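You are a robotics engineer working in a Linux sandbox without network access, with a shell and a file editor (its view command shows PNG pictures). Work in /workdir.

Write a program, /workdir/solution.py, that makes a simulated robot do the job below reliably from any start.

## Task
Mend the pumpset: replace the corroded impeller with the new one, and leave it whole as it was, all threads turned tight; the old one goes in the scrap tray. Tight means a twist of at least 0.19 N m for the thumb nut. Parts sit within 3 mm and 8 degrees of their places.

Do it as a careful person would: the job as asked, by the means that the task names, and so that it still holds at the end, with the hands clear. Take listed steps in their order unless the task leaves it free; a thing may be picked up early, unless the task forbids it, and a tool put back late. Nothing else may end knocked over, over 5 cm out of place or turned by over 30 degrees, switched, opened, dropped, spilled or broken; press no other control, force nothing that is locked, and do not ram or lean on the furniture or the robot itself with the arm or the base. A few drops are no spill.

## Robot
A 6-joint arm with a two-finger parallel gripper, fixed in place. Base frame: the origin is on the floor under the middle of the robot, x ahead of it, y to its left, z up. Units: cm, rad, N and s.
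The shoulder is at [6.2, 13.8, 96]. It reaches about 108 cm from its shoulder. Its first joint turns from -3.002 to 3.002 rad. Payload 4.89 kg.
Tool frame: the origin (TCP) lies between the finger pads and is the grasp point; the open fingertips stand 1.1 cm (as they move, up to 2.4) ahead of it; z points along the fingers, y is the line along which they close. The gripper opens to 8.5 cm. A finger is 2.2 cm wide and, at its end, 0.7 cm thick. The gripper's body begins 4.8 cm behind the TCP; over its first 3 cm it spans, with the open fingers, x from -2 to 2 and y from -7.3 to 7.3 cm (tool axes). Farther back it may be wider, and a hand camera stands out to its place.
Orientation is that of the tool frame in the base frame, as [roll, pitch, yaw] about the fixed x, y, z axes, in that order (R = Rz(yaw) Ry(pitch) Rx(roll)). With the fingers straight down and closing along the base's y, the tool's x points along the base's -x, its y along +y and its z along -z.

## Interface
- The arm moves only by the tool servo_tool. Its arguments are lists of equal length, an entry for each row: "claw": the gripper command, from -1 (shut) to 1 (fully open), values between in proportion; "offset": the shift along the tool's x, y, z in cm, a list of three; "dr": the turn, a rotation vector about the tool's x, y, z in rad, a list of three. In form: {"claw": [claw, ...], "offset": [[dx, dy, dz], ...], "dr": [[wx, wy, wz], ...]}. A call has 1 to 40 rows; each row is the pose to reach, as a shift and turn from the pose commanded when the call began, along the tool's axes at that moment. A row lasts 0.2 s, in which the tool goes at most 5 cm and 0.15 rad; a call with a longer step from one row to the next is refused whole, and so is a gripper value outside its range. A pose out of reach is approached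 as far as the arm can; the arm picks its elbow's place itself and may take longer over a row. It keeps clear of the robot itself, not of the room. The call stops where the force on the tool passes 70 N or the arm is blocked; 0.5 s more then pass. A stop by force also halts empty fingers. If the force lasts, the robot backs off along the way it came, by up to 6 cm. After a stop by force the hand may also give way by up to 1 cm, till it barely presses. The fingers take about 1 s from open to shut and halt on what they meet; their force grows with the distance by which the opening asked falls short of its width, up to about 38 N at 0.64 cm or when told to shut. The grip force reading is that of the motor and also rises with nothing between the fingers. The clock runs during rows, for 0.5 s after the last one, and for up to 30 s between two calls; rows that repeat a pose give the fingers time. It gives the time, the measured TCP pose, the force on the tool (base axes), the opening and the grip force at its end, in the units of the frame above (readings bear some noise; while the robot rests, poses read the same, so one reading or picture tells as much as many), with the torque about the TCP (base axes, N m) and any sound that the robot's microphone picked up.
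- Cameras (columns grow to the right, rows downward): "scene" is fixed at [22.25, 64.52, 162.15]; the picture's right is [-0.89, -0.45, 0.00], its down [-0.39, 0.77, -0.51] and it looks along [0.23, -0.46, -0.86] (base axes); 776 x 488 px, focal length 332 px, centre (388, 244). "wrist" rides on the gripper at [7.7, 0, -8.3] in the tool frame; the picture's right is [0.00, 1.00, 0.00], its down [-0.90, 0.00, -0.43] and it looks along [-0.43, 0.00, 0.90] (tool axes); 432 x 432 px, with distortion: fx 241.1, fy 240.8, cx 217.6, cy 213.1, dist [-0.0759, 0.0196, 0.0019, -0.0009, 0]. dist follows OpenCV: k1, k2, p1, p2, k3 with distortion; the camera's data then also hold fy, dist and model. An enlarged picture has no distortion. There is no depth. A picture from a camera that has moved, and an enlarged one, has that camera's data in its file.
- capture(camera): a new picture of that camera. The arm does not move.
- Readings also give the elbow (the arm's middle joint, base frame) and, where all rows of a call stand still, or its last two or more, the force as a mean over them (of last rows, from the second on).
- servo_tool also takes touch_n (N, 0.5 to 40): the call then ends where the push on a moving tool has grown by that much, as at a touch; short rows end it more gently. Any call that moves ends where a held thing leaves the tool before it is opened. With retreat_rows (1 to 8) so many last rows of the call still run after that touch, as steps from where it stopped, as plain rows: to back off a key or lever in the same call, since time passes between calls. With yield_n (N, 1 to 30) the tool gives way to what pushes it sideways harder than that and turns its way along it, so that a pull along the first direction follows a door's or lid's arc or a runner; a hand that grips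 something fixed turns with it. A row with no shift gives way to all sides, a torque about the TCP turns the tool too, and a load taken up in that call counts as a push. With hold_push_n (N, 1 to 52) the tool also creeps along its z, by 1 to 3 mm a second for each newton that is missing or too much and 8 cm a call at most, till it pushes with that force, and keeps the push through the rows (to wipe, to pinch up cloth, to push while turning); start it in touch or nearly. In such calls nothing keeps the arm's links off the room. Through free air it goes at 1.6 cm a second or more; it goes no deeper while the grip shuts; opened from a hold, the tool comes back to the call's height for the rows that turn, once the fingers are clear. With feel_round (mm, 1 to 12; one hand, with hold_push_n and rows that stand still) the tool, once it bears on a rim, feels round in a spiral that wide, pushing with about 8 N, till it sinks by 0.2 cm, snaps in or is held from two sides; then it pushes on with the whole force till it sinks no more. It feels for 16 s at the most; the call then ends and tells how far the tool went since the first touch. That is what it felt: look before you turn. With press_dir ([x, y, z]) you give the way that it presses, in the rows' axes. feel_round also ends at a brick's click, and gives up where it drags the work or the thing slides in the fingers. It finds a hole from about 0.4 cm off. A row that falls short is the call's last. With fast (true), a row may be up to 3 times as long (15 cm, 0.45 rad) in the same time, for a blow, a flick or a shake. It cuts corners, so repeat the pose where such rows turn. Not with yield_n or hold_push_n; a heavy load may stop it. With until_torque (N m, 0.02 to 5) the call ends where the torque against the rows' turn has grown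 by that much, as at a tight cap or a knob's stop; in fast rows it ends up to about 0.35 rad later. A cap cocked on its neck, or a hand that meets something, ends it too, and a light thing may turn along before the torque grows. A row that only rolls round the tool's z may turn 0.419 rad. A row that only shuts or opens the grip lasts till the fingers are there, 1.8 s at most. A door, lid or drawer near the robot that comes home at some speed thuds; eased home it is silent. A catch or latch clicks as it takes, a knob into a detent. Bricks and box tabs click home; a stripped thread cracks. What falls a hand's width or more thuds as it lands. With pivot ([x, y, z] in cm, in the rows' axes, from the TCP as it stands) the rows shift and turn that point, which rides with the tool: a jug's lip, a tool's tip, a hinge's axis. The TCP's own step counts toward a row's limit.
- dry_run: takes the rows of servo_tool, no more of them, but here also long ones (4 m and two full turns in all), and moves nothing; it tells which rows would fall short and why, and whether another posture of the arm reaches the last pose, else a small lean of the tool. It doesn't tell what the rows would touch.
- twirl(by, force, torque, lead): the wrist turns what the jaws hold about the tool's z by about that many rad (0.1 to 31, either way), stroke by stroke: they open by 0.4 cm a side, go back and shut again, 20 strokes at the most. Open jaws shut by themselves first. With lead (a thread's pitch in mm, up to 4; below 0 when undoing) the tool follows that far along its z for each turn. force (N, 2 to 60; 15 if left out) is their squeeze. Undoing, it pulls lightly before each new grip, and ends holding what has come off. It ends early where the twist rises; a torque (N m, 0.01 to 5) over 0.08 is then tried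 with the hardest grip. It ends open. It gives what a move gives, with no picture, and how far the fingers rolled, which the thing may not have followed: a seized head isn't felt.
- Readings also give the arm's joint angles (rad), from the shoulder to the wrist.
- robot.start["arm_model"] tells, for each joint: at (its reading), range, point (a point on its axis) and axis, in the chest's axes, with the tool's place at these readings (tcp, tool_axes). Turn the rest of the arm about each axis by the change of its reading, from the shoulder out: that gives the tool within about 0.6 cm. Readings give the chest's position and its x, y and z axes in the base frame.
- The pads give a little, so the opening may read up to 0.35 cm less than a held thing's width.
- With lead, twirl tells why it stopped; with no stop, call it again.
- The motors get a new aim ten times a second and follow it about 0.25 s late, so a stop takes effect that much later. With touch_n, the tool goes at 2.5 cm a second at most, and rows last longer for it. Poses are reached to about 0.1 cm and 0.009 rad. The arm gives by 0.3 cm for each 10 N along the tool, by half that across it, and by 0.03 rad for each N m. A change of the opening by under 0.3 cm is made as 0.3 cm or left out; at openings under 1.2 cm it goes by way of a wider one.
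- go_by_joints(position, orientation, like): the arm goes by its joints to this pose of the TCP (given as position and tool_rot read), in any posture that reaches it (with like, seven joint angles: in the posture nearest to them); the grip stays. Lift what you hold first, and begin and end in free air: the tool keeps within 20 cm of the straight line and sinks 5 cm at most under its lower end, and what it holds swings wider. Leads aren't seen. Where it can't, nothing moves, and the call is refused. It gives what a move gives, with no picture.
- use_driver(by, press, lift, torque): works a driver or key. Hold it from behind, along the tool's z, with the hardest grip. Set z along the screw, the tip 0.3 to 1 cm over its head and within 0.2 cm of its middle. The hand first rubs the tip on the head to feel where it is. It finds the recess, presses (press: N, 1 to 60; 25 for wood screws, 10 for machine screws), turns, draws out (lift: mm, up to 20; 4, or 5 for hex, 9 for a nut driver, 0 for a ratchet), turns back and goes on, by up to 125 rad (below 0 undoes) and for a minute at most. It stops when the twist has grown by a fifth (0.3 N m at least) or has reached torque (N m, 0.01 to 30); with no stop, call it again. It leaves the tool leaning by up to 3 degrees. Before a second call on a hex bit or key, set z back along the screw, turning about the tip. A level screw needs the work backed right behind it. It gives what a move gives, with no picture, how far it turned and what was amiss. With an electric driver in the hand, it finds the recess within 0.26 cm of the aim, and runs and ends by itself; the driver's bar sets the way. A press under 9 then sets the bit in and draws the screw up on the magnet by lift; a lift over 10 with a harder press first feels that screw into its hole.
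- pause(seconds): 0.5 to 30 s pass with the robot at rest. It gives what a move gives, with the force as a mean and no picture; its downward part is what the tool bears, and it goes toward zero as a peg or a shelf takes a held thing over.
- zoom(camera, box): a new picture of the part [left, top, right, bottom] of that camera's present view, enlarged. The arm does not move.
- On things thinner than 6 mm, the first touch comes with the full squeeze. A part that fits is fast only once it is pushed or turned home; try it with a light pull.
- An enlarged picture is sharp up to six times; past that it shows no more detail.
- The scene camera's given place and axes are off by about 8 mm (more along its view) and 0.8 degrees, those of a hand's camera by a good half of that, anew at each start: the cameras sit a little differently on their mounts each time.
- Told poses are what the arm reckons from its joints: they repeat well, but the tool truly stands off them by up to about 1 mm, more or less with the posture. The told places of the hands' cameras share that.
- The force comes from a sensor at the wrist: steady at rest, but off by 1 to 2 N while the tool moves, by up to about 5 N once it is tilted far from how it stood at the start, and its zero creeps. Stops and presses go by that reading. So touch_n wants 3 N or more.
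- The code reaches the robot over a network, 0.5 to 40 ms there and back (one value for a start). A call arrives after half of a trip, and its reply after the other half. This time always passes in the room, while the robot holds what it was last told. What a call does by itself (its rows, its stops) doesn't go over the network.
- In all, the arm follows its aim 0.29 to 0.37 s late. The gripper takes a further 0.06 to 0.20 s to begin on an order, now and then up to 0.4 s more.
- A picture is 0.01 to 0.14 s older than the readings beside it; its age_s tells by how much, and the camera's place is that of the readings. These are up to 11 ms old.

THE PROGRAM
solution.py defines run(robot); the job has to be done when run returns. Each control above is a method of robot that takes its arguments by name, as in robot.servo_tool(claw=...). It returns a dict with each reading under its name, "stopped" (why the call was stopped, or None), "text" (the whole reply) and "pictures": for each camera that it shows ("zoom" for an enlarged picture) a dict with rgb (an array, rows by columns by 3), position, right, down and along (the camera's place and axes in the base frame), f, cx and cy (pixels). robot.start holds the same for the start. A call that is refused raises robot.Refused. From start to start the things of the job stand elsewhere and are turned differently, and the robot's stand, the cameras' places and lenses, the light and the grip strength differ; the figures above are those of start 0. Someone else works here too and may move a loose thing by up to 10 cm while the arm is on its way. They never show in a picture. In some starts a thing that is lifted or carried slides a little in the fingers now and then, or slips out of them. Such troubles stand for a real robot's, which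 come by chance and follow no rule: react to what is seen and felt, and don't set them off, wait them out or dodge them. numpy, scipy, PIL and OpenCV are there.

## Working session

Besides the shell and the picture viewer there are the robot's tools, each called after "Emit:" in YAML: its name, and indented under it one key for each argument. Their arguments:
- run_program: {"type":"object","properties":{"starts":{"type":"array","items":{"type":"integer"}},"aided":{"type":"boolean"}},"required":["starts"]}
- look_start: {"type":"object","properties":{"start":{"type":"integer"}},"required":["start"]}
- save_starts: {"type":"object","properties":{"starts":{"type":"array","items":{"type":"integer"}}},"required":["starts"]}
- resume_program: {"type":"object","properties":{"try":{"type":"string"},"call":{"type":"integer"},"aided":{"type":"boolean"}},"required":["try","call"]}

Start 0 reads:
t: 0.0
position: [54.51, 12.84, 115.38]
tool_rot: [3.142, 0.0, 3.141]
contact_force: [-0.2, 0.0, -0.2]
moment: [0.0, -0.03, 0.0]
gripper_width: 8.51
grip_force: 0.1
joint angles: [-0.012, -0.019, 0.0, 1.562, 1.543, 1.571, -0.012]
elbow: [5.19, 0.72, 138.49]
chest position: [-0.01, 0.0, 96.01]
chest axes: [[1.0, 0.0004, 0.0], [-0.0004, 1.0, 0.0], [0.0, 0.0, 1.0]]
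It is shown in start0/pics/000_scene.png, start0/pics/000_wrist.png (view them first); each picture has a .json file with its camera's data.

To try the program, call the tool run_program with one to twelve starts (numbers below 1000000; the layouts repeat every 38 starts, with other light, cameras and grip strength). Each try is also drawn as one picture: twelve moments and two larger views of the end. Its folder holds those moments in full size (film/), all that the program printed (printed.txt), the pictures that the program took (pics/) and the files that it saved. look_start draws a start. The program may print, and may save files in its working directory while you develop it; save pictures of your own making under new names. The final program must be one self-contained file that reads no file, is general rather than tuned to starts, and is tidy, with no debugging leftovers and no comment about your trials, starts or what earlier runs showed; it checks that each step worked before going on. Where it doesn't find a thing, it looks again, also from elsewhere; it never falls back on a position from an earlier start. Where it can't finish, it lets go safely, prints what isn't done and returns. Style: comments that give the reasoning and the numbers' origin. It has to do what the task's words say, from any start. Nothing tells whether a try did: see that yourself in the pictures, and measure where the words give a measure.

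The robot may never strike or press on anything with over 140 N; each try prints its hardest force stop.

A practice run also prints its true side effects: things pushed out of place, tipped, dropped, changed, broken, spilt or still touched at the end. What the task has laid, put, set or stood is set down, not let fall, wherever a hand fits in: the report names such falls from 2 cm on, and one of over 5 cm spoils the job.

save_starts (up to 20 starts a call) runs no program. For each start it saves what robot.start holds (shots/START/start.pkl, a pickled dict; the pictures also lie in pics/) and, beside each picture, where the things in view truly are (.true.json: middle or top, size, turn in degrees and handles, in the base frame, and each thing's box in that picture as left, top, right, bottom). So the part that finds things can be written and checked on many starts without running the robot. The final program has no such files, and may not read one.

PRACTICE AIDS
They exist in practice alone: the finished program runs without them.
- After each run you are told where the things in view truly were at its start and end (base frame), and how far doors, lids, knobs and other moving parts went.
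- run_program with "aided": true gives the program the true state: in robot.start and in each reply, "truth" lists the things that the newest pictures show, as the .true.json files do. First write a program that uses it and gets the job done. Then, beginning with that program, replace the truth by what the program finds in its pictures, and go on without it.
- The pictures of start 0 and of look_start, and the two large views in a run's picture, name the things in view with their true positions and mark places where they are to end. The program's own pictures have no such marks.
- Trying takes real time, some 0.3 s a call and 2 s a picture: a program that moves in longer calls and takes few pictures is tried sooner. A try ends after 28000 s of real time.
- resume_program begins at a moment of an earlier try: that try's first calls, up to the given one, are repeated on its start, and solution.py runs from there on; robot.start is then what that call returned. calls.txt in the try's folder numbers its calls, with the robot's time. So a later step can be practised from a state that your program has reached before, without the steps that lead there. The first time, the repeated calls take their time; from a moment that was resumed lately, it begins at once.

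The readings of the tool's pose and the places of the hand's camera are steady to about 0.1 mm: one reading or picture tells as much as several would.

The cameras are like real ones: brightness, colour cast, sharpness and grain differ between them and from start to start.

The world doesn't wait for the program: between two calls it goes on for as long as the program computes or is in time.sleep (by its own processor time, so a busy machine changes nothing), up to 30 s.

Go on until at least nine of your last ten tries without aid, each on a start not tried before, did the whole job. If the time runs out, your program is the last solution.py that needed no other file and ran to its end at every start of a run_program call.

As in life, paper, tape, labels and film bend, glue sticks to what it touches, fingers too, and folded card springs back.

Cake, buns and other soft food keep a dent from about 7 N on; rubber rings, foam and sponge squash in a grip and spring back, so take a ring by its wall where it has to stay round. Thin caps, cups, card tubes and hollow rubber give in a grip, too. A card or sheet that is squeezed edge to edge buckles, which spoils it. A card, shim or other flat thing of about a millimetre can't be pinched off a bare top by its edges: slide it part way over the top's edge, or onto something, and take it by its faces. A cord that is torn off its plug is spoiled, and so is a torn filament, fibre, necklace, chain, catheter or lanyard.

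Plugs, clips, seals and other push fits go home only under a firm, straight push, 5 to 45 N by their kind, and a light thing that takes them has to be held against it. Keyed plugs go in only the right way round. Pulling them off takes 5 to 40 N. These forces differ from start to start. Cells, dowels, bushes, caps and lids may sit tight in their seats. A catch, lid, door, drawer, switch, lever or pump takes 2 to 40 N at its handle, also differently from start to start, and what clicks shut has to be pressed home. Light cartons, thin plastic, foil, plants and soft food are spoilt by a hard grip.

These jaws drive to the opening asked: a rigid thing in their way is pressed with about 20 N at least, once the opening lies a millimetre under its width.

```bash
cd /workdir; ls -laR . | head -50; cat start0/pics/*.json; nproc; python3 -c "import cv2, scipy, numpy; print(cv2.__version__, scipy.__version__, numpy.__version__)"
```

```text
.:
total 16
drwxr-xr-x  4 agent agent 4096 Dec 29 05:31 .
drwxr-xr-x 22 root  root  4096 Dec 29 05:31 ..
drwxr-xr-x  2 agent agent 4096 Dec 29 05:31 pics
drwxr-xr-x  3 agent agent 4096 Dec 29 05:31 start0

./pics:
total 8
drwxr-xr-x 2 agent agent 4096 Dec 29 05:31 .
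drwxr-xr-x 4 agent agent 4096 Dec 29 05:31 ..

./start0:
total 12
drwxr-xr-x 3 agent agent 4096 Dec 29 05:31 .
drwxr-xr-x 4 agent agent 4096 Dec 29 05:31 ..
drwxr-xr-x 2 agent agent 4096 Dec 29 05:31 pics

./start0/pics:
total 936
drwxr-xr-x 2 agent agent   4096 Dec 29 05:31 .
drwxr-xr-x 3 agent agent   4096 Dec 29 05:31 ..
-rw-r--r-- 1 agent agent    197 Jan  1  1970 000_scene.json
-rw-r--r-- 1 agent agent 623287 Jan  1  1970 000_scene.png
-rw-r--r-- 1 agent agent    270 Jan  1  1970 000_wrist.json
-rw-r--r-- 1 agent agent 313551 Jan  1  1970 000_wrist.png
{"position": [22.25, 64.52, 162.15], "right": [-0.8913, -0.4534, 0.0], "down": [-0.3894, 0.7655, -0.5122], "along": [0.2323, -0.4566, -0.8588], "f": 332.2, "cx": 388.0, "cy": 244.0, "age_s": 0.117}{"position": [46.87, 12.86, 123.68], "right": [-0.0005, 1.0, 0.0011], "down": [0.9026, -0.0, 0.4305], "along": [0.4305, 0.0012, -0.9026], "f": 241.1, "cx": 217.6, "cy": 213.1, "fy": 240.8, "dist": [-0.0759, 0.0196, 0.0019, -0.0009, 0], "model": "radial", "age_s": 0.046}2
4.12.0 1.16.1 2.3.5
```

View /workdir/start0/pics/000_scene.png

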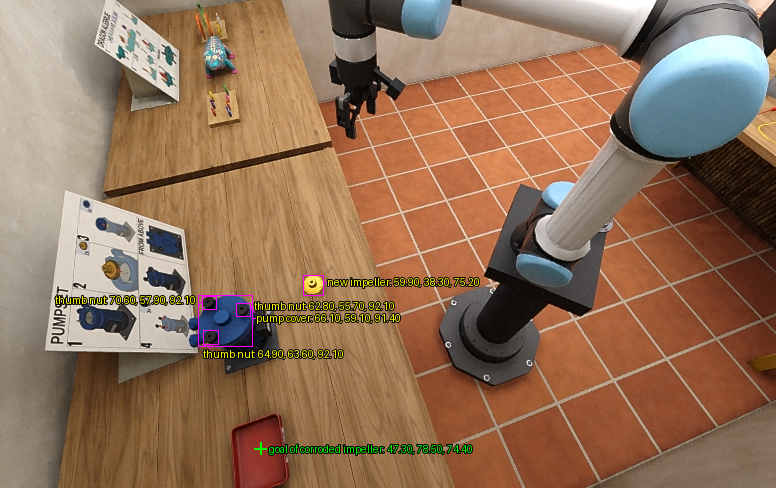

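View /workdir/start0/pics/000_wrist.png

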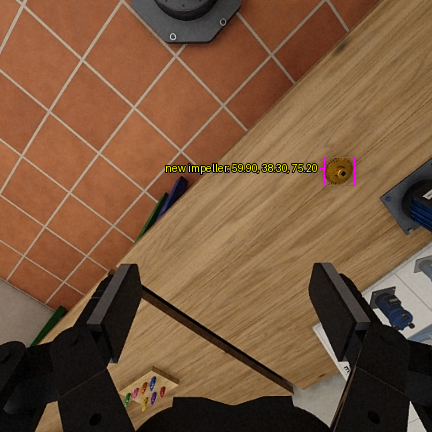

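Emit:
save_starts:
  starts: [0,1,2,3,4,5,6,7,8,9,10,11,12,13,14,15,16,17,18,19]

```text
shots/0: start.pkl, pics/000_scene.true.json, pics/000_wrist.true.json
shots/1: start.pkl, pics/000_scene.true.json, pics/000_wrist.true.json
shots/2: start.pkl, pics/000_scene.true.json, pics/000_wrist.true.json
shots/3: start.pkl, pics/000_scene.true.json, pics/000_wrist.true.json
shots/4: start.pkl, pics/000_scene.true.json, pics/000_wrist.true.json
shots/5: start.pkl, pics/000_scene.true.json, pics/000_wrist.true.json
shots/6: start.pkl, pics/000_scene.true.json, pics/000_wrist.true.json
shots/7: start.pkl, pics/000_scene.true.json, pics/000_wrist.true.json
shots/8: start.pkl, pics/000_scene.true.json, pics/000_wrist.true.json
shots/9: start.pkl, pics/000_scene.true.json, pics/000_wrist.true.json
shots/10: start.pkl, pics/000_scene.true.json, pics/000_wrist.true.json
shots/11: start.pkl, pics/000_scene.true.json, pics/000_wrist.true.json
shots/12: start.pkl, pics/000_scene.true.json, pics/000_wrist.true.json
shots/13: start.pkl, pics/000_scene.true.json, pics/000_wrist.true.json
shots/14: start.pkl, pics/000_scene.true.json, pics/000_wrist.true.json
shots/15: start.pkl, pics/000_scene.true.json, pics/000_wrist.true.json
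shots/16: start.pkl, pics/000_scene.true.json, pics/000_wrist.true.json
shots/17: start.pkl, pics/000_scene.true.json, pics/000_wrist.true.json
shots/18: start.pkl, pics/000_scene.true.json, pics/000_wrist.true.json
shots/19: start.pkl, pics/000_scene.true.json, pics/000_wrist.true.json
```

Emit:
look_start:
  start: 1

```text
t: 0.0
position: [46.02, 21.6, 120.61]
tool_rot: [3.142, 0.0, -3.14]
contact_force: [0.1, -0.1, 0.1]
moment: [0.01, 0.01, 0.0]
gripper_width: 8.52
grip_force: 0.1
joint angles: [0.195, -0.122, 0.0, 1.524, 1.401, 1.571, 0.195]
elbow: [0.8, -0.31, 138.2]
chest position: [-0.01, -0.01, 96.0]
chest axes: [[1.0, 0.0, 0.0], [0.0, 1.0, 0.0], [0.0, 0.0, 1.0]]
pictures: runs/002_start1/pics/000_scene.png, runs/002_start1/pics/000_wrist.png
```

```bash
cd /workdir; cat shots/0/pics/000_scene.true.json; echo; cat shots/0/pics/000_wrist.true.json; echo; python3 -c "
import pickle
d=pickle.load(open('shots/0/start.pkl','rb'))
for k,v in d.items():
    if k=='pictures':
        for c,p in v.items():
            print(c,{a:(b if a!='rgb' else b.shape) for a,b in p.items()})
    else: print(k,v)
"; ls -R runs shots/0
```

```text
{"time_s": 0.0, "things": [{"name": "new impeller", "centre": [59.9, 38.3, 75.2], "size": [5.9, 5.9, 2.4], "yaw": 145.0, "tilt": 0, "foot_top_z": [74.0, 76.4], "box": [303, 275, 323, 295]}, {"name": "pump cover", "centre": [66.1, 59.1, 91.4], "size": [11.6, 11.6, 2.4], "yaw": -45.0, "tilt": 0, "foot_top_z": [90.2, 92.5], "box": [198, 295, 252, 346]}, {"name": "thumb nut", "centre": [62.8, 55.7, 92.1], "size": [2.6, 2.6, 2.4], "yaw": -45.0, "tilt": 0, "foot_top_z": [90.9, 93.3], "box": [236, 303, 250, 316]}, {"name": "thumb nut", "centre": [70.6, 57.9, 92.1], "size": [2.6, 2.6, 2.4], "yaw": -45.0, "tilt": 0, "foot_top_z": [90.9, 93.3],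 "box": [202, 296, 216, 309]}, {"name": "thumb nut", "centre": [64.9, 63.6, 92.1], "size": [2.6, 2.6, 2.4], "yaw": -45.0, "tilt": 0, "foot_top_z": [90.9, 93.3], "box": [203, 330, 218, 344]}, {"name": "scrap tray", "top": [47.3, 78.5, 74.4], "size": [12.8, 9.8], "yaw": -45.0}]}
{"time_s": 0.0, "things": [{"name": "new impeller", "centre": [59.9, 38.3, 75.2], "size": [5.9, 5.9, 2.4], "yaw": 145.0, "tilt": 0, "foot_top_z": [74.0, 76.4], "box": [324, 157, 354, 185]}, {"name": "pump cover", "centre": [66.1, 59.1, 91.4], "size": [11.6, 11.6, 2.4], "yaw": -45.0, "tilt": 0, "foot_top_z": [90.2, 92.5]}, {"name": "thumb nut", "centre": [62.8, 55.7, 92.1], "size": [2.6, 2.6, 2.4], "yaw": -45.0, "tilt": 0, "foot_top_z": [90.9, 93.3]}, {"name": "thumb nut", "centre": [70.6, 57.9, 92.1], "size": [2.6, 2.6, 2.4], "yaw": -45.0, "tilt": 0, "foot_top_z": [90.9, 93.3]}, {"name": "thumb nut", "centre": [64.9, 63.6, 92.1], "size": [2.6, 2.6, 2.4], "yaw": -45.0, "tilt": 0, "foot_top_z": [90.9, 93.3]}, {"name": "scrap tray", "top": [47.3, 78.5, 74.4], "size": [12.8, 9.8], "yaw": -45.0}]}
stopped None
text t: 0.0
position: [54.51, 12.84, 115.38]
tool_rot: [3.142, 0.0, 3.141]
contact_force: [-0.2, 0.0, -0.2]
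moment: [0.0, -0.03, 0.0]
gripper_width: 8.51
grip_force: 0.1
joint angles: [-0.012, -0.019, 0.0, 1.562, 1.543, 1.571, -0.012]
elbow: [5.19, 0.72, 138.49]
chest position: [-0.01, 0.0, 96.01]
chest axes: [[1.0, 0.0004, 0.0], [-0.0004, 1.0, 0.0], [0.0, 0.0, 1.0]]
t 0.0
position [54.51, 12.84, 115.38]
tool_rot [3.142, 0.0, 3.141]
contact_force [-0.2, 0.0, -0.2]
moment [0.0, -0.03, 0.0]
gripper_width 8.51
grip_force 0.1
joint angles [-0.012, -0.019, 0.0, 1.562, 1.543, 1.571, -0.012]
elbow [5.19, 0.72, 138.49]
chest position [-0.01, 0.0, 96.01]
chest axes [[1.0, 0.0004, 0.0], [-0.0004, 1.0, 0.0], [0.0, 0.0, 1.0]]
scene {'position': array([ 22.25,  64.52, 162.15]), 'right': array([-0.8913, -0.4534,  0.    ]), 'down': array([-0.3894,  0.7655, -0.5122]), 'along': array([ 0.2323, -0.4566, -0.8588]), 'f': 332.2, 'cx': 388.0, 'cy': 244.0, 'age_s': 0.117, 'rgb': (488, 776, 3)}
wrist {'position': array([ 46.87,  12.86, 123.68]), 'right': array([-5.0e-04,  1.0e+00,  1.1e-03]), 'down': array([ 0.9026, -0.    ,  0.4305]), 'along': array([ 0.4305,  0.0012, -0.9026]), 'f': 241.1, 'cx': 217.6, 'cy': 213.1, 'fy': 240.8, 'dist': array([-0.0759,  0.0196,  0.0019, -0.0009,  0.    ]), 'model': 'radial', 'age_s': 0.046, 'rgb': (432, 432, 3)}
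arm_model {'at': [-0.01204, -0.0192, 0.0, 1.56259, 1.54322, 1.57062, -0.01239], 'range': [[-2.96706, 2.96706], [-1.65806, 1.95477], [0.0, 0.0], [0.03491, 2.86234], [-1.15192, 4.76475], [-2.96706, 2.96706], [-3.05433, 3.05433]], 'point': [[6.0, 0.0, 0.0], [6.17, 13.8, 0.0], [6.17, 13.8, 0.0], [5.19, 0.71, 42.49], [44.37, 0.24, 43.57], [44.53, 12.94, 43.57], [54.52, 12.82, 33.57]], 'axis': [[0.0, 0.0, 1.0], [0.012, 0.9999, 0.0], [0.0, 0.0, 0.0], [0.012, 0.9999, 0.0], [-0.012, -0.9999, 0.0], [-0.9999, 0.012, 0.0001], [-0.0001, 0.0002, -1.0]], 'slides': [False, False, False, False, False, False, False], 'tcp': [54.52, 12.82, 19.36], 'tool_axes': [[-1.0, -0.0004, 0.0001], [-0.0004, 1.0, 0.0002], [-0.0001, 0.0002, -1.0]]}
runs:
002_start1

runs/002_start1:
pics

runs/002_start1/pics:
000_scene.json
000_scene.png
000_wrist.json
000_wrist.png

shots/0:
pics
start.pkl

shots/0/pics:
000_scene.json
000_scene.png
000_scene.true.json
000_wrist.json
000_wrist.png
000_wrist.true.json
```

View /workdir/runs/002_start1/pics/000_scene.png

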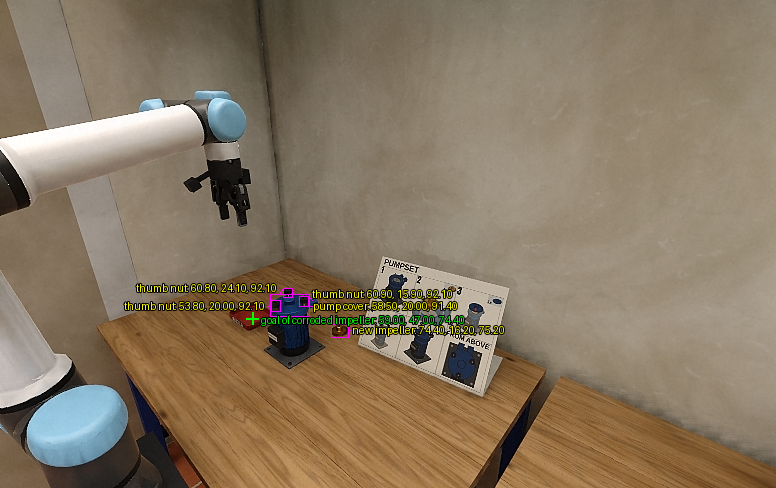

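Emit:
save_starts:
  starts: [20,21,22,23,24,25,26,27,28,29,30,31,32,33,34,35,36,37]

```text
shots/20: start.pkl, pics/000_scene.true.json, pics/000_wrist.true.json
shots/21: start.pkl, pics/000_scene.true.json, pics/000_wrist.true.json
shots/22: start.pkl, pics/000_scene.true.json, pics/000_wrist.true.json
shots/23: start.pkl, pics/000_scene.true.json, pics/000_wrist.true.json
shots/24: start.pkl, pics/000_scene.true.json, pics/000_wrist.true.json
shots/25: start.pkl, pics/000_scene.true.json, pics/000_wrist.true.json
shots/26: start.pkl, pics/000_scene.true.json, pics/000_wrist.true.json
shots/27: start.pkl, pics/000_scene.true.json, pics/000_wrist.true.json
shots/28: start.pkl, pics/000_scene.true.json, pics/000_wrist.true.json
shots/29: start.pkl, pics/000_scene.true.json, pics/000_wrist.true.json
shots/30: start.pkl, pics/000_scene.true.json, pics/000_wrist.true.json
shots/31: start.pkl, pics/000_scene.true.json, pics/000_wrist.true.json
shots/32: start.pkl, pics/000_scene.true.json, pics/000_wrist.true.json
shots/33: start.pkl, pics/000_scene.true.json, pics/000_wrist.true.json
shots/34: start.pkl, pics/000_scene.true.json, pics/000_wrist.true.json
shots/35: start.pkl, pics/000_scene.true.json, pics/000_wrist.true.json
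shots/36: start.pkl, pics/000_scene.true.json, pics/000_wrist.true.json
shots/37: start.pkl, pics/000_scene.true.json, pics/000_wrist.true.json
```

```bash
cd /workdir; mkdir -p dev; cat > dev/summ.py <<'E'
import pickle, json, numpy as np, cv2
ims=[];ws=[]
for s in range(38):
    d=pickle.load(open(f'shots/{s}/start.pkl','rb'))
    t=json.load(open(f'shots/{s}/pics/000_scene.true.json'))['things']
    p=d['pictures']['scene']; w=d['pictures']['wrist']
    print(s,'tcp',d['position'],d['tool_rot'],'cam',p['position'],p['f'],p['rgb'].shape,'w',w['f'],w['rgb'].shape, 'chest',d['chest position'])
    for x in t:
        print('    ',x['name'],x.get('centre',x.get('top')),x['size'],x['yaw'],x.get('foot_top_z'),'' if 'box' in x else 'NOBOX')
    im=p['rgb'][...,::-1].copy(); cv2.putText(im,str(s),(10,40),0,1.3,(0,255,0),3); ims.append(cv2.resize(im,(640,402)))
    im=w['rgb'][...,::-1].copy(); cv2.putText(im,str(s),(10,40),0,1.3,(0,255,0),3); ws.append(cv2.resize(im,(280,280)))
while len(ims)%12: ims.append(ims[0]*0)
for k in range(len(ims)//12):
    cv2.imwrite(f'dev/scenes{k}.jpg',np.vstack([np.hstack(ims[k*12+r*3:k*12+r*3+3]) for r in range(4)]))
while len(ws)%7: ws.append(ws[0]*0)
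cv2.imwrite('dev/wrists.jpg',np.vstack([np.hstack(ws[r*7:r*7+7]) for r in range(len(ws)//7)]))
E
python3 dev/summ.py
```

```text
0 tcp [54.51, 12.84, 115.38] [3.142, 0.0, 3.141] cam [ 22.25  64.52 162.15] 332.2 (488, 776, 3) w 241.1 (432, 432, 3) chest [-0.01, 0.0, 96.01]
     new impeller [59.9, 38.3, 75.2] [5.9, 5.9, 2.4] 145.0 [74.0, 76.4] 
     pump cover [66.1, 59.1, 91.4] [11.6, 11.6, 2.4] -45.0 [90.2, 92.5] 
     thumb nut [62.8, 55.7, 92.1] [2.6, 2.6, 2.4] -45.0 [90.9, 93.3] 
     thumb nut [70.6, 57.9, 92.1] [2.6, 2.6, 2.4] -45.0 [90.9, 93.3] 
     thumb nut [64.9, 63.6, 92.1] [2.6, 2.6, 2.4] -45.0 [90.9, 93.3] 
     scrap tray [47.3, 78.5, 74.4] [12.8, 9.8] -45.0 None NOBOX
1 tcp [46.02, 21.6, 120.61] [3.142, 0.0, -3.14] cam [  5.74 -64.36 146.68] 358.4 (488, 776, 3) w 241.1 (432, 432, 3) chest [-0.01, -0.01, 96.0]
     new impeller [74.4, 16.2, 75.2] [5.9, 5.9, 2.4] 160.0 [74.0, 76.4] 
     pump cover [58.5, 20.0, 91.4] [11.6, 11.6, 2.4] -90.0 [90.2, 92.5] 
     thumb nut [53.8, 20.0, 92.1] [2.6, 2.6, 2.4] -90.0 [90.9, 93.3] 
     thumb nut [60.9, 15.9, 92.1] [2.6, 2.6, 2.4] -90.0 [90.9, 93.3] 
     thumb nut [60.8, 24.1, 92.1] [2.6, 2.6, 2.4] -90.0 [90.9, 93.3] 
     scrap tray [59.0, 47.0, 74.4] [12.8, 9.8] -90.0 None NOBOX
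2 tcp [58.94, 18.32, 116.3] [-3.142, 0.0, -3.14] cam [  5.72  49.82 146.31] 296.1 (488, 776, 3) w 241.1 (432, 432, 3) chest [0.01, 0.01, 95.99]
     new impeller [52.9, 34.1, 75.2] [5.9, 5.9, 2.4] 13.0 [74.0, 76.4] 
     pump cover [62.6, 48.5, 91.4] [11.6, 11.6, 2.4] -45.0 [90.2, 92.5] 
     thumb nut [59.2, 45.1, 92.1] [2.6, 2.6, 2.4] -45.0 [90.9, 93.3] 
     thumb nut [67.1, 47.2, 92.1] [2.6, 2.6, 2.4] -45.0 [90.9, 93.3] 
     thumb nut [61.3, 53.0, 92.1] [2.6, 2.6, 2.4] -45.0 [90.9, 93.3] 
     scrap tray [43.8, 67.9, 74.4] [12.8, 9.8] -45.0 None NOBOX
3 tcp [56.73, 17.94, 116.64] [3.138, 0.0, 3.14] cam [  5.72  49.68 146.37] 260.0 (488, 776, 3) w 241.1 (432, 432, 3) chest [-0.01, 0.0, 96.01]
     new impeller [66.0, 48.8, 75.2] [5.9, 5.9, 2.4] -123.0 [74.0, 76.4] 
     pump cover [55.5, 62.6, 91.4] [11.6, 11.6, 2.4] -45.0 [90.2, 92.5] 
     thumb nut [52.2, 59.3, 92.1] [2.6, 2.6, 2.4] -45.0 [90.9, 93.3] 
     thumb nut [60.0, 61.4, 92.1] [2.6, 2.6, 2.4] -45.0 [90.9, 93.3] 
     thumb nut [54.3, 67.1, 92.1] [2.6, 2.6, 2.4] -45.0 [90.9, 93.3] 
     scrap tray [36.8, 82.0, 74.4] [12.8, 9.8] -45.0 None NOBOX
4 tcp [41.6, 23.14, 117.72] [-3.141, 0.002, -3.141] cam [  5.82  50.21 146.09] 324.7 (488, 776, 3) w 241.1 (432, 432, 3) chest [0.0, 0.0, 96.02]
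     new impeller [43.1, 30.9, 75.2] [5.9, 5.9, 2.4] -99.0 [74.0, 76.4] 
     pump cover [55.5, 48.4, 91.4] [11.6, 11.6, 2.4] -45.0 [90.2, 92.5] 
     thumb nut [52.2, 45.1, 92.1] [2.6, 2.6, 2.4] -45.0 [90.9, 93.3] 
     thumb nut [60.0, 47.2, 92.1] [2.6, 2.6, 2.4] -45.0 [90.9, 93.3] 
     thumb nut [54.3, 53.0, 92.1] [2.6, 2.6, 2.4] -45.0 [90.9, 93.3] 
     scrap tray [36.8, 67.9, 74.4] [12.8, 9.8] -45.0 None NOBOX
5 tcp [53.51, 10.33, 114.67] [3.14, 0.002, 3.141] cam [  5.89  50.45 162.26] 266.2 (488, 776, 3) w 241.1 (432, 432, 3) chest [-0.0, 0.0, 96.01]
     new impeller [34.3, 61.6, 75.2] [5.9, 5.9, 2.4] -175.0 [74.0, 76.4] 
     pump cover [51.9, 59.1, 91.4] [11.6, 11.6, 2.4] -45.0 [90.2, 92.5] 
     thumb nut [48.6, 55.7, 92.1] [2.6, 2.6, 2.4] -45.0 [90.9, 93.3] 
     thumb nut [56.5, 57.8, 92.1] [2.6, 2.6, 2.4] -45.0 [90.9, 93.3] 
     thumb nut [50.7, 63.6, 92.1] [2.6, 2.6, 2.4] -45.0 [90.9, 93.3] 
     scrap tray [33.2, 78.5, 74.4] [12.8, 9.8] -45.0 None NOBOX
6 tcp [15.44, 42.62, 115.58] [-3.14, -0.004, -3.138] cam [ 40.19  64.73 162.05] 317.3 (488, 776, 3) w 241.1 (432, 432, 3) chest [0.0, 0.02, 96.02]
     new impeller [81.6, 51.4, 75.2] [5.9, 5.9, 2.4] 75.0 [74.0, 76.4] 
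     pump cover [66.1, 59.0, 91.4] [11.6, 11.6, 2.4] -45.0 [90.2, 92.5] 
     thumb nut [62.8, 55.7, 92.1] [2.6, 2.6, 2.4] -45.0 [90.9, 93.3] 
     thumb nut [70.7, 57.8, 92.1] [2.6, 2.6, 2.4] -45.0 [90.9, 93.3] 
     thumb nut [64.9, 63.6, 92.1] [2.6, 2.6, 2.4] -45.0 [90.9, 93.3] 
     scrap tray [47.4, 78.5, 74.4] [12.8, 9.8] -45.0 None NOBOX
7 tcp [27.72, 37.05, 113.75] [3.141, 0.0, -3.141] cam [  5.86  50.19 146.47] 357.2 (488, 776, 3) w 241.1 (432, 432, 3) chest [-0.01, 0.03, 95.99]
     new impeller [65.2, 41.5, 75.2] [5.9, 5.9, 2.4] -51.0 [74.0, 76.4] 
     pump cover [62.6, 62.6, 91.4] [11.6, 11.6, 2.4] -45.0 [90.2, 92.5] 
     thumb nut [59.3, 59.3, 92.1] [2.6, 2.6, 2.4] -45.0 [90.9, 93.3] 
     thumb nut [67.1, 61.4, 92.1] [2.6, 2.6, 2.4] -45.0 [90.9, 93.3] 
     thumb nut [61.4, 67.1, 92.1] [2.6, 2.6, 2.4] -45.0 [90.9, 93.3] 
     scrap tray [43.8, 82.0, 74.4] [12.8, 9.8] -45.0 None NOBOX
8 tcp [39.31, 18.9, 113.85] [-3.14, 0.0, -3.14] cam [  5.59  64.73 146.23] 303.0 (488, 776, 3) w 241.1 (432, 432, 3) chest [0.0, -0.01, 96.01]
     new impeller [57.0, 42.9, 75.2] [5.9, 5.9, 2.4] 176.0 [74.0, 76.4] 
     pump cover [52.0, 59.0, 91.4] [11.6, 11.6, 2.4] -45.0 [90.2, 92.5] 
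     thumb nut [48.6, 55.7, 92.1] [2.6, 2.6, 2.4] -45.0 [90.9, 93.3] 
     thumb nut [56.5, 57.8, 92.1] [2.6, 2.6, 2.4] -45.0 [90.9, 93.3] 
     thumb nut [50.8, 63.6, 92.1] [2.6, 2.6, 2.4] -45.0 [90.9, 93.3] 
     scrap tray [33.2, 78.5, 74.4] [12.8, 9.8] -45.0 None NOBOX
9 tcp [17.42, 54.54, 113.24] [3.142, 0.0, -3.14] cam [ 22.16  64.53 146.13] 314.2 (488, 776, 3) w 241.1 (432, 432, 3) chest [0.02, -0.01, 96.0]
     new impeller [85.7, 38.0, 75.2] [5.9, 5.9, 2.4] 9.0 [74.0, 76.4] 
     pump cover [66.1, 52.0, 91.4] [11.6, 11.6, 2.4] -45.0 [90.2, 92.5] 
     thumb nut [62.8, 48.6, 92.1] [2.6, 2.6, 2.4] -45.0 [90.9, 93.3] 
     thumb nut [70.7, 50.8, 92.1] [2.6, 2.6, 2.4] -45.0 [90.9, 93.3] 
     thumb nut [64.9, 56.5, 92.1] [2.6, 2.6, 2.4] -45.0 [90.9, 93.3] 
     scrap tray [47.4, 71.4, 74.4] [12.8, 9.8] -45.0 None NOBOX
10 tcp [29.88, 31.51, 118.81] [3.142, -0.002, 3.141] cam [  5.58  50.27 162.22] 402.6 (488, 776, 3) w 241.1 (432, 432, 3) chest [-0.01, 0.0, 95.98]
     new impeller [61.2, 46.1, 75.2] [5.9, 5.9, 2.4] -126.0 [74.0, 76.4] 
     pump cover [55.5, 62.6, 91.4] [11.6, 11.6, 2.4] -45.0 [90.2, 92.5] 
     thumb nut [52.2, 59.3, 92.1] [2.6, 2.6, 2.4] -45.0 [90.9, 93.3] 
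     thumb nut [60.0, 61.4, 92.1] [2.6, 2.6, 2.4] -45.0 [90.9, 93.3] 
     thumb nut [54.3, 67.1, 92.1] [2.6, 2.6, 2.4] -45.0 [90.9, 93.3] 
     scrap tray [36.8, 82.0, 74.4] [12.8, 9.8] -45.0 None NOBOX
11 tcp [52.63, 12.68, 113.6] [-3.142, 0.0, -3.139] cam [ 22.59  64.87 146.19] 335.0 (488, 776, 3) w 241.1 (432, 432, 3) chest [-0.01, 0.01, 96.02]
     new impeller [53.9, 35.0, 75.2] [5.9, 5.9, 2.4] -27.0 [74.0, 76.4] 
     pump cover [59.0, 59.1, 91.4] [11.6, 11.6, 2.4] -45.0 [90.2, 92.5] 
     thumb nut [55.7, 55.7, 92.1] [2.6, 2.6, 2.4] -45.0 [90.9, 93.3] 
     thumb nut [63.6, 57.9, 92.1] [2.6, 2.6, 2.4] -45.0 [90.9, 93.3] 
     thumb nut [57.8, 63.6, 92.1] [2.6, 2.6, 2.4] -45.0 [90.9, 93.3] 
     scrap tray [40.3, 78.5, 74.4] [12.8, 9.8] -45.0 None NOBOX
12 tcp [47.48, 26.56, 121.72] [3.141, 0.0, 3.14] cam [ 22.76 -49.48 162.54] 364.0 (488, 776, 3) w 241.1 (432, 432, 3) chest [0.0, -0.01, 95.98]
     new impeller [51.5, 63.1, 75.2] [5.9, 5.9, 2.4] 16.0 [74.0, 76.4] 
     pump cover [62.6, 55.5, 91.4] [11.6, 11.6, 2.4] -45.0 [90.2, 92.5] 
     thumb nut [59.3, 52.2, 92.1] [2.6, 2.6, 2.4] -45.0 [90.9, 93.3] 
     thumb nut [67.1, 54.3, 92.1] [2.6, 2.6, 2.4] -45.0 [90.9, 93.3] 
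     thumb nut [61.4, 60.0, 92.1] [2.6, 2.6, 2.4] -45.0 [90.9, 93.3] 
     scrap tray [43.8, 75.0, 74.4] [12.8, 9.8] -45.0 None NOBOX
13 tcp [32.14, 34.88, 120.8] [3.142, 0.0, -3.14] cam [  5.68  64.57 146.37] 289.4 (488, 776, 3) w 241.1 (432, 432, 3) chest [0.0, 0.01, 96.02]
     new impeller [47.3, 50.6, 75.2] [5.9, 5.9, 2.4] -40.0 [74.0, 76.4] 
     pump cover [62.6, 48.4, 91.4] [11.6, 11.6, 2.4] -45.0 [90.2, 92.5] 
     thumb nut [59.3, 45.1, 92.1] [2.6, 2.6, 2.4] -45.0 [90.9, 93.3] 
     thumb nut [67.1, 47.2, 92.1] [2.6, 2.6, 2.4] -45.0 [90.9, 93.3] 
     thumb nut [61.4, 53.0, 92.1] [2.6, 2.6, 2.4] -45.0 [90.9, 93.3] 
     scrap tray [43.8, 67.9, 74.4] [12.8, 9.8] -45.0 None NOBOX
14 tcp [15.95, 50.28, 112.26] [3.141, 0.0, -3.14] cam [  5.79  64.94 146.36] 311.9 (488, 776, 3) w 241.1 (432, 432, 3) chest [-0.01, 0.02, 95.99]
     new impeller [68.7, 42.1, 75.2] [5.9, 5.9, 2.4] 90.0 [74.0, 76.4] 
     pump cover [66.1, 59.0, 91.4] [11.6, 11.6, 2.4] -45.0 [90.2, 92.5] 
     thumb nut [62.8, 55.7, 92.1] [2.6, 2.6, 2.4] -45.0 [90.9, 93.3] 
     thumb nut [70.7, 57.8, 92.1] [2.6, 2.6, 2.4] -45.0 [90.9, 93.3] 
     thumb nut [64.9, 63.6, 92.1] [2.6, 2.6, 2.4] -45.0 [90.9, 93.3] 
     scrap tray [47.4, 78.5, 74.4] [12.8, 9.8] -45.0 None NOBOX
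15 tcp [8.19, 55.44, 114.49] [-3.141, 0.0, 3.142] cam [ 39.35 -49.22 146.81] 285.8 (488, 776, 3) w 241.1 (432, 432, 3) chest [-0.02, 0.02, 96.01]
     new impeller [70.9, 57.3, 75.2] [5.9, 5.9, 2.4] -51.0 [74.0, 76.4] 
     pump cover [55.5, 62.6, 91.4] [11.6, 11.6, 2.4] -45.0 [90.2, 92.5] 
     thumb nut [52.2, 59.3, 92.1] [2.6, 2.6, 2.4] -45.0 [90.9, 93.3] 
     thumb nut [60.0, 61.4, 92.1] [2.6, 2.6, 2.4] -45.0 [90.9, 93.3] 
     thumb nut [54.3, 67.1, 92.1] [2.6, 2.6, 2.4] -45.0 [90.9, 93.3] 
     scrap tray [36.8, 82.0, 74.4] [12.8, 9.8] -45.0 None NOBOX
16 tcp [11.41, 54.67, 116.5] [-3.142, 0.0, -3.142] cam [ 39.99  64.57 162.09] 308.0 (488, 776, 3) w 241.1 (432, 432, 3) chest [0.01, 0.0, 95.99]
     new impeller [44.7, 39.7, 75.2] [5.9, 5.9, 2.4] -8.0 [74.0, 76.4] 
     pump cover [62.6, 48.5, 91.4] [11.6, 11.6, 2.4] -45.0 [90.2, 92.5] 
     thumb nut [59.2, 45.1, 92.1] [2.6, 2.6, 2.4] -45.0 [90.9, 93.3] 
     thumb nut [67.1, 47.2, 92.1] [2.6, 2.6, 2.4] -45.0 [90.9, 93.3] 
     thumb nut [61.3, 53.0, 92.1] [2.6, 2.6, 2.4] -45.0 [90.9, 93.3] 
     scrap tray [43.8, 67.9, 74.4] [12.8, 9.8] -45.0 None NOBOX
17 tcp [56.66, 13.4, 115.59] [3.141, 0.0, -3.141] cam [  5.44  64.54 162.21] 293.7 (488, 776, 3) w 241.1 (432, 432, 3) chest [-0.01, -0.01, 96.0]
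     new impeller [37.4, 48.0, 75.2] [5.9, 5.9, 2.4] 167.0 [74.0, 76.4] 
     pump cover [55.5, 48.5, 91.4] [11.6, 11.6, 2.4] -45.0 [90.2, 92.5] 
     thumb nut [52.2, 45.1, 92.1] [2.6, 2.6, 2.4] -45.0 [90.9, 93.3] 
     thumb nut [60.0, 47.2, 92.1] [2.6, 2.6, 2.4] -45.0 [90.9, 93.3] 
     thumb nut [54.3, 53.0, 92.1] [2.6, 2.6, 2.4] -45.0 [90.9, 93.3] 
     scrap tray [36.7, 67.9, 74.4] [12.8, 9.8] -45.0 None NOBOX
18 tcp [28.15, 41.88, 120.39] [-3.141, 0.002, -3.14] cam [ 39.65  64.79 146.09] 260.0 (488, 776, 3) w 241.1 (432, 432, 3) chest [0.01, -0.02, 95.99]
     new impeller [68.0, 41.9, 75.2] [5.9, 5.9, 2.4] 93.0 [74.0, 76.4] 
     pump cover [55.5, 62.6, 91.4] [11.6, 11.6, 2.4] -45.0 [90.2, 92.5] 
     thumb nut [52.2, 59.3, 92.1] [2.6, 2.6, 2.4] -45.0 [90.9, 93.3] 
     thumb nut [60.0, 61.4, 92.1] [2.6, 2.6, 2.4] -45.0 [90.9, 93.3] 
     thumb nut [54.3, 67.1, 92.1] [2.6, 2.6, 2.4] -45.0 [90.9, 93.3] 
     scrap tray [36.7, 82.0, 74.4] [12.8, 9.8] -45.0 None NOBOX
19 tcp [47.34, 35.38, 116.98] [3.142, 0.0, -3.141] cam [  5.6  -64.18 146.81] 369.7 (488, 776, 3) w 241.1 (432, 432, 3) chest [0.0, -0.0, 95.99]
     new impeller [103.3, -5.4, 75.2] [5.9, 5.9, 2.4] -98.0 [74.0, 76.4] 
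     pump cover [88.5, 5.0, 91.4] [11.6, 11.6, 2.4] -90.0 [90.2, 92.5] 
     thumb nut [83.8, 5.0, 92.1] [2.6, 2.6, 2.4] -90.0 [90.9, 93.3] 
     thumb nut [90.9, 0.9, 92.1] [2.6, 2.6, 2.4] -90.0 [90.9, 93.3] 
     thumb nut [90.9, 9.1, 92.1] [2.6, 2.6, 2.4] -90.0 [90.9, 93.3] 
     scrap tray [89.0, 32.0, 74.4] [12.8, 9.8] -90.0 None NOBOX
20 tcp [53.86, 15.49, 116.17] [-3.142, 0.0, -3.14] cam [  5.73 -64.44 146.54] 320.1 (488, 776, 3) w 241.1 (432, 432, 3) chest [0.0, 0.0, 96.02]
     new impeller [78.4, 36.2, 75.2] [5.9, 5.9, 2.4] 1.0 [74.0, 76.4] 
     pump cover [66.1, 44.9, 91.4] [11.6, 11.6, 2.4] -45.0 [90.2, 92.5] 
     thumb nut [62.8, 41.6, 92.1] [2.6, 2.6, 2.4] -45.0 [90.9, 93.3] 
     thumb nut [70.6, 43.7, 92.1] [2.6, 2.6, 2.4] -45.0 [90.9, 93.3] 
     thumb nut [64.9, 49.5, 92.1] [2.6, 2.6, 2.4] -45.0 [90.9, 93.3] 
     scrap tray [47.4, 64.4, 74.4] [12.8, 9.8] -45.0 None NOBOX
21 tcp [31.08, 36.05, 112.78] [-3.142, 0.0, 3.141] cam [ 39.68  64.9  162.05] 347.4 (488, 776, 3) w 241.1 (432, 432, 3) chest [0.0, 0.01, 96.01]
     new impeller [66.1, 44.6, 75.2] [5.9, 5.9, 2.4] 52.0 [74.0, 76.4] 
     pump cover [52.0, 52.0, 91.4] [11.6, 11.6, 2.4] -45.0 [90.2, 92.5] 
     thumb nut [48.6, 48.6, 92.1] [2.6, 2.6, 2.4] -45.0 [90.9, 93.3] 
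     thumb nut [56.5, 50.8, 92.1] [2.6, 2.6, 2.4] -45.0 [90.9, 93.3] 
     thumb nut [50.8, 56.5, 92.1] [2.6, 2.6, 2.4] -45.0 [90.9, 93.3] 
     scrap tray [33.2, 71.4, 74.4] [12.8, 9.8] -45.0 None NOBOX
22 tcp [42.37, 35.99, 113.99] [3.141, 0.0, 3.14] cam [ 22.1  -49.1  146.52] 388.2 (488, 776, 3) w 241.1 (432, 432, 3) chest [0.01, -0.0, 95.98]
     new impeller [87.6, 22.0, 75.2] [5.9, 5.9, 2.4] -179.0 [74.0, 76.4] 
     pump cover [73.5, 25.0, 91.4] [11.6, 11.6, 2.4] -90.0 [90.2, 92.5] 
     thumb nut [68.8, 25.0, 92.1] [2.6, 2.6, 2.4] -90.0 [90.9, 93.3] 
     thumb nut [75.9, 20.9, 92.1] [2.6, 2.6, 2.4] -90.0 [90.9, 93.3] 
     thumb nut [75.9, 29.1, 92.1] [2.6, 2.6, 2.4] -90.0 [90.9, 93.3] 
     scrap tray [74.0, 52.0, 74.4] [12.8, 9.8] -90.0 None NOBOX
23 tcp [53.42, 16.81, 116.93] [-3.141, -0.002, 3.141] cam [  5.25  64.4  146.23] 298.5 (488, 776, 3) w 241.1 (432, 432, 3) chest [-0.01, 0.0, 95.98]
     new impeller [49.6, 55.5, 75.2] [5.9, 5.9, 2.4] 116.0 [74.0, 76.4] 
     pump cover [62.6, 48.5, 91.4] [11.6, 11.6, 2.4] -45.0 [90.2, 92.5] 
     thumb nut [59.2, 45.1, 92.1] [2.6, 2.6, 2.4] -45.0 [90.9, 93.3] 
     thumb nut [67.1, 47.2, 92.1] [2.6, 2.6, 2.4] -45.0 [90.9, 93.3] 
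     thumb nut [61.3, 53.0, 92.1] [2.6, 2.6, 2.4] -45.0 [90.9, 93.3] 
     scrap tray [43.8, 67.9, 74.4] [12.8, 9.8] -45.0 None NOBOX
24 tcp [38.33, 21.5, 115.13] [-3.142, 0.0, 3.142] cam [ 22.02 -49.24 146.33] 344.4 (488, 776, 3) w 241.1 (432, 432, 3) chest [-0.0, 0.02, 96.01]
     new impeller [80.2, 42.6, 75.2] [5.9, 5.9, 2.4] -74.0 [74.0, 76.4] 
     pump cover [69.6, 55.5, 91.4] [11.6, 11.6, 2.4] -45.0 [90.2, 92.5] 
     thumb nut [66.3, 52.2, 92.1] [2.6, 2.6, 2.4] -45.0 [90.9, 93.3] 
     thumb nut [74.2, 54.3, 92.1] [2.6, 2.6, 2.4] -45.0 [90.9, 93.3] 
     thumb nut [68.4, 60.0, 92.1] [2.6, 2.6, 2.4] -45.0 [90.9, 93.3] 
     scrap tray [50.9, 75.0, 74.4] [12.8, 9.8] -45.0 None NOBOX
25 tcp [16.69, 57.84, 113.35] [3.142, 0.0, -3.141] cam [ 40.02  64.84 146.02] 321.5 (488, 776, 3) w 241.1 (432, 432, 3) chest [-0.01, 0.01, 96.0]
     new impeller [50.4, 40.9, 75.2] [5.9, 5.9, 2.4] -161.0 [74.0, 76.4] 
     pump cover [55.5, 55.5, 91.4] [11.6, 11.6, 2.4] -45.0 [90.2, 92.5] 
     thumb nut [52.2, 52.2, 92.1] [2.6, 2.6, 2.4] -45.0 [90.9, 93.3] 
     thumb nut [60.0, 54.3, 92.1] [2.6, 2.6, 2.4] -45.0 [90.9, 93.3] 
     thumb nut [54.3, 60.1, 92.1] [2.6, 2.6, 2.4] -45.0 [90.9, 93.3] 
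     scrap tray [36.7, 75.0, 74.4] [12.8, 9.8] -45.0 None NOBOX
26 tcp [32.64, 29.56, 117.59] [-3.141, -0.002, 3.14] cam [ 22.14  49.65 146.07] 298.4 (488, 776, 3) w 241.1 (432, 432, 3) chest [0.0, -0.0, 95.99]
     new impeller [59.4, 63.1, 75.2] [5.9, 5.9, 2.4] 157.0 [74.0, 76.4] 
     pump cover [59.0, 44.9, 91.4] [11.6, 11.6, 2.4] -45.0 [90.2, 92.5] 
     thumb nut [55.7, 41.6, 92.1] [2.6, 2.6, 2.4] -45.0 [90.9, 93.3] 
     thumb nut [63.6, 43.7, 92.1] [2.6, 2.6, 2.4] -45.0 [90.9, 93.3] 
     thumb nut [57.8, 49.4, 92.1] [2.6, 2.6, 2.4] -45.0 [90.9, 93.3] 
     scrap tray [40.3, 64.3, 74.4] [12.8, 9.8] -45.0 None NOBOX
27 tcp [40.78, 35.63, 115.7] [3.14, 0.0, -3.139] cam [  5.67  64.85 146.25] 377.6 (488, 776, 3) w 241.1 (432, 432, 3) chest [-0.02, 0.02, 96.0]
     new impeller [38.4, 57.6, 75.2] [5.9, 5.9, 2.4] 80.0 [74.0, 76.4] 
     pump cover [55.5, 62.6, 91.4] [11.6, 11.6, 2.4] -45.0 [90.2, 92.5] 
     thumb nut [52.2, 59.3, 92.1] [2.6, 2.6, 2.4] -45.0 [90.9, 93.3] 
     thumb nut [60.0, 61.4, 92.1] [2.6, 2.6, 2.4] -45.0 [90.9, 93.3] 
     thumb nut [54.3, 67.1, 92.1] [2.6, 2.6, 2.4] -45.0 [90.9, 93.3] 
     scrap tray [36.8, 82.0, 74.4] [12.8, 9.8] -45.0 None NOBOX
28 tcp [52.47, 19.64, 114.32] [3.141, 0.002, -3.141] cam [ 22.05  64.42 146.18] 264.2 (488, 776, 3) w 241.1 (432, 432, 3) chest [-0.0, 0.02, 96.01]
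     new impeller [76.0, 25.9, 75.2] [5.9, 5.9, 2.4] 80.0 [74.0, 76.4] 
     pump cover [62.6, 48.4, 91.4] [11.6, 11.6, 2.4] -45.0 [90.2, 92.5] 
     thumb nut [59.3, 45.1, 92.1] [2.6, 2.6, 2.4] -45.0 [90.9, 93.3] 
     thumb nut [67.1, 47.2, 92.1] [2.6, 2.6, 2.4] -45.0 [90.9, 93.3] 
     thumb nut [61.4, 53.0, 92.1] [2.6, 2.6, 2.4] -45.0 [90.9, 93.3] 
     scrap tray [43.8, 67.9, 74.4] [12.8, 9.8] -45.0 None NOBOX
29 tcp [49.73, 8.71, 111.92] [-3.141, 0.0, -3.141] cam [  5.98 -49.65 146.9 ] 300.1 (488, 776, 3) w 241.1 (432, 432, 3) chest [-0.0, 0.01, 96.01]
     new impeller [79.8, 39.1, 75.2] [5.9, 5.9, 2.4] 31.0 [74.0, 76.4] 
     pump cover [66.1, 44.9, 91.4] [11.6, 11.6, 2.4] -45.0 [90.2, 92.5] 
     thumb nut [62.8, 41.6, 92.1] [2.6, 2.6, 2.4] -45.0 [90.9, 93.3] 
     thumb nut [70.6, 43.7, 92.1] [2.6, 2.6, 2.4] -45.0 [90.9, 93.3] 
     thumb nut [64.9, 49.5, 92.1] [2.6, 2.6, 2.4] -45.0 [90.9, 93.3] 
     scrap tray [47.4, 64.4, 74.4] [12.8, 9.8] -45.0 None NOBOX
30 tcp [35.91, 46.5, 111.27] [-3.14, 0.0, -3.14] cam [  5.59  65.3  146.24] 359.7 (488, 776, 3) w 241.1 (432, 432, 3) chest [0.01, 0.0, 96.01]
     new impeller [46.9, 44.4, 75.2] [5.9, 5.9, 2.4] 3.0 [74.0, 76.4] 
     pump cover [59.0, 59.1, 91.4] [11.6, 11.6, 2.4] -45.0 [90.2, 92.5] 
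     thumb nut [55.7, 55.7, 92.1] [2.6, 2.6, 2.4] -45.0 [90.9, 93.3] 
     thumb nut [63.6, 57.9, 92.1] [2.6, 2.6, 2.4] -45.0 [90.9, 93.3] 
     thumb nut [57.8, 63.6, 92.1] [2.6, 2.6, 2.4] -45.0 [90.9, 93.3] 
     scrap tray [40.3, 78.5, 74.4] [12.8, 9.8] -45.0 None NOBOX
31 tcp [39.05, 22.05, 113.26] [3.141, -0.002, 3.14] cam [  5.66  49.77 162.27] 381.7 (488, 776, 3) w 241.1 (432, 432, 3) chest [0.01, 0.01, 96.0]
     new impeller [67.5, 26.5, 75.2] [5.9, 5.9, 2.4] -72.0 [74.0, 76.4] 
     pump cover [62.6, 55.5, 91.4] [11.6, 11.6, 2.4] -45.0 [90.2, 92.5] 
     thumb nut [59.3, 52.2, 92.1] [2.6, 2.6, 2.4] -45.0 [90.9, 93.3] 
     thumb nut [67.1, 54.3, 92.1] [2.6, 2.6, 2.4] -45.0 [90.9, 93.3] 
     thumb nut [61.4, 60.0, 92.1] [2.6, 2.6, 2.4] -45.0 [90.9, 93.3] 
     scrap tray [43.8, 75.0, 74.4] [12.8, 9.8] -45.0 None NOBOX
32 tcp [33.52, 34.84, 113.62] [-3.142, 0.0, 3.142] cam [ 22.37  50.17 146.09] 326.1 (488, 776, 3) w 241.1 (432, 432, 3) chest [0.01, 0.01, 96.0]
     new impeller [48.9, 53.7, 75.2] [5.9, 5.9, 2.4] -52.0 [74.0, 76.4] 
     pump cover [73.2, 52.0, 91.4] [11.6, 11.6, 2.4] -45.0 [90.2, 92.5] 
     thumb nut [69.9, 48.6, 92.1] [2.6, 2.6, 2.4] -45.0 [90.9, 93.3] 
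     thumb nut [77.7, 50.8, 92.1] [2.6, 2.6, 2.4] -45.0 [90.9, 93.3] 
     thumb nut [72.0, 56.5, 92.1] [2.6, 2.6, 2.4] -45.0 [90.9, 93.3] 
     scrap tray [54.4, 71.4, 74.4] [12.8, 9.8] -45.0 None NOBOX
33 tcp [15.5, 40.47, 118.86] [3.14, 0.0, 3.141] cam [ 40.45 -49.12 146.7 ] 325.7 (488, 776, 3) w 241.1 (432, 432, 3) chest [0.0, -0.0, 96.0]
     new impeller [71.4, 27.2, 75.2] [5.9, 5.9, 2.4] -151.0 [74.0, 76.4] 
     pump cover [62.6, 55.5, 91.4] [11.6, 11.6, 2.4] -45.0 [90.2, 92.5] 
     thumb nut [59.3, 52.2, 92.1] [2.6, 2.6, 2.4] -45.0 [90.9, 93.3] 
     thumb nut [67.1, 54.3, 92.1] [2.6, 2.6, 2.4] -45.0 [90.9, 93.3] 
     thumb nut [61.4, 60.0, 92.1] [2.6, 2.6, 2.4] -45.0 [90.9, 93.3] 
     scrap tray [43.8, 75.0, 74.4] [12.8, 9.8] -45.0 None NOBOX
34 tcp [40.21, 25.52, 115.21] [3.138, 0.002, 3.141] cam [  5.73  49.85 146.32] 325.2 (488, 776, 3) w 241.1 (432, 432, 3) chest [-0.01, 0.0, 96.01]
     new impeller [70.3, 37.4, 75.2] [5.9, 5.9, 2.4] 155.0 [74.0, 76.4] 
     pump cover [62.6, 48.5, 91.4] [11.6, 11.6, 2.4] -45.0 [90.2, 92.5] 
     thumb nut [59.2, 45.1, 92.1] [2.6, 2.6, 2.4] -45.0 [90.9, 93.3] 
     thumb nut [67.1, 47.2, 92.1] [2.6, 2.6, 2.4] -45.0 [90.9, 93.3] 
     thumb nut [61.3, 53.0, 92.1] [2.6, 2.6, 2.4] -45.0 [90.9, 93.3] 
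     scrap tray [43.8, 67.9, 74.4] [12.8, 9.8] -45.0 None NOBOX
35 tcp [24.2, 40.77, 121.16] [-3.141, 0.0, -3.142] cam [ 39.63  64.64 146.13] 275.2 (488, 776, 3) w 241.1 (432, 432, 3) chest [0.01, -0.0, 95.98]
     new impeller [56.2, 32.9, 75.2] [5.9, 5.9, 2.4] -110.0 [74.0, 76.4] 
     pump cover [55.5, 55.5, 91.4] [11.6, 11.6, 2.4] -45.0 [90.2, 92.5] 
     thumb nut [52.2, 52.2, 92.1] [2.6, 2.6, 2.4] -45.0 [90.9, 93.3] 
     thumb nut [60.0, 54.3, 92.1] [2.6, 2.6, 2.4] -45.0 [90.9, 93.3] 
     thumb nut [54.3, 60.0, 92.1] [2.6, 2.6, 2.4] -45.0 [90.9, 93.3] 
     scrap tray [36.8, 75.0, 74.4] [12.8, 9.8] -45.0 None NOBOX
36 tcp [42.53, 20.03, 113.21] [-3.142, 0.001, -3.14] cam [  5.48  49.92 146.12] 302.3 (488, 776, 3) w 241.1 (432, 432, 3) chest [-0.01, -0.0, 95.99]
     new impeller [47.6, 53.1, 75.2] [5.9, 5.9, 2.4] -150.0 [74.0, 76.4] 
     pump cover [55.5, 62.6, 91.4] [11.6, 11.6, 2.4] -45.0 [90.2, 92.5] 
     thumb nut [52.2, 59.3, 92.1] [2.6, 2.6, 2.4] -45.0 [90.9, 93.3] 
     thumb nut [60.0, 61.4, 92.1] [2.6, 2.6, 2.4] -45.0 [90.9, 93.3] 
     thumb nut [54.3, 67.1, 92.1] [2.6, 2.6, 2.4] -45.0 [90.9, 93.3] 
     scrap tray [36.7, 82.0, 74.4] [12.8, 9.8] -45.0 None NOBOX
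37 tcp [54.76, 15.06, 120.95] [-3.142, 0.0, 3.141] cam [  5.17 -49.04 146.68] 346.7 (488, 776, 3) w 241.1 (432, 432, 3) chest [0.01, 0.01, 96.02]
     new impeller [69.4, 37.0, 75.2] [5.9, 5.9, 2.4] -166.0 [74.0, 76.4] 
     pump cover [66.1, 52.0, 91.4] [11.6, 11.6, 2.4] -45.0 [90.2, 92.5] 
     thumb nut [62.8, 48.7, 92.1] [2.6, 2.6, 2.4] -45.0 [90.9, 93.3] 
     thumb nut [70.6, 50.8, 92.1] [2.6, 2.6, 2.4] -45.0 [90.9, 93.3] 
     thumb nut [64.9, 56.5, 92.1] [2.6, 2.6, 2.4] -45.0 [90.9, 93.3] 
     scrap tray [47.3, 71.4, 74.4] [12.8, 9.8] -45.0 None NOBOX
```

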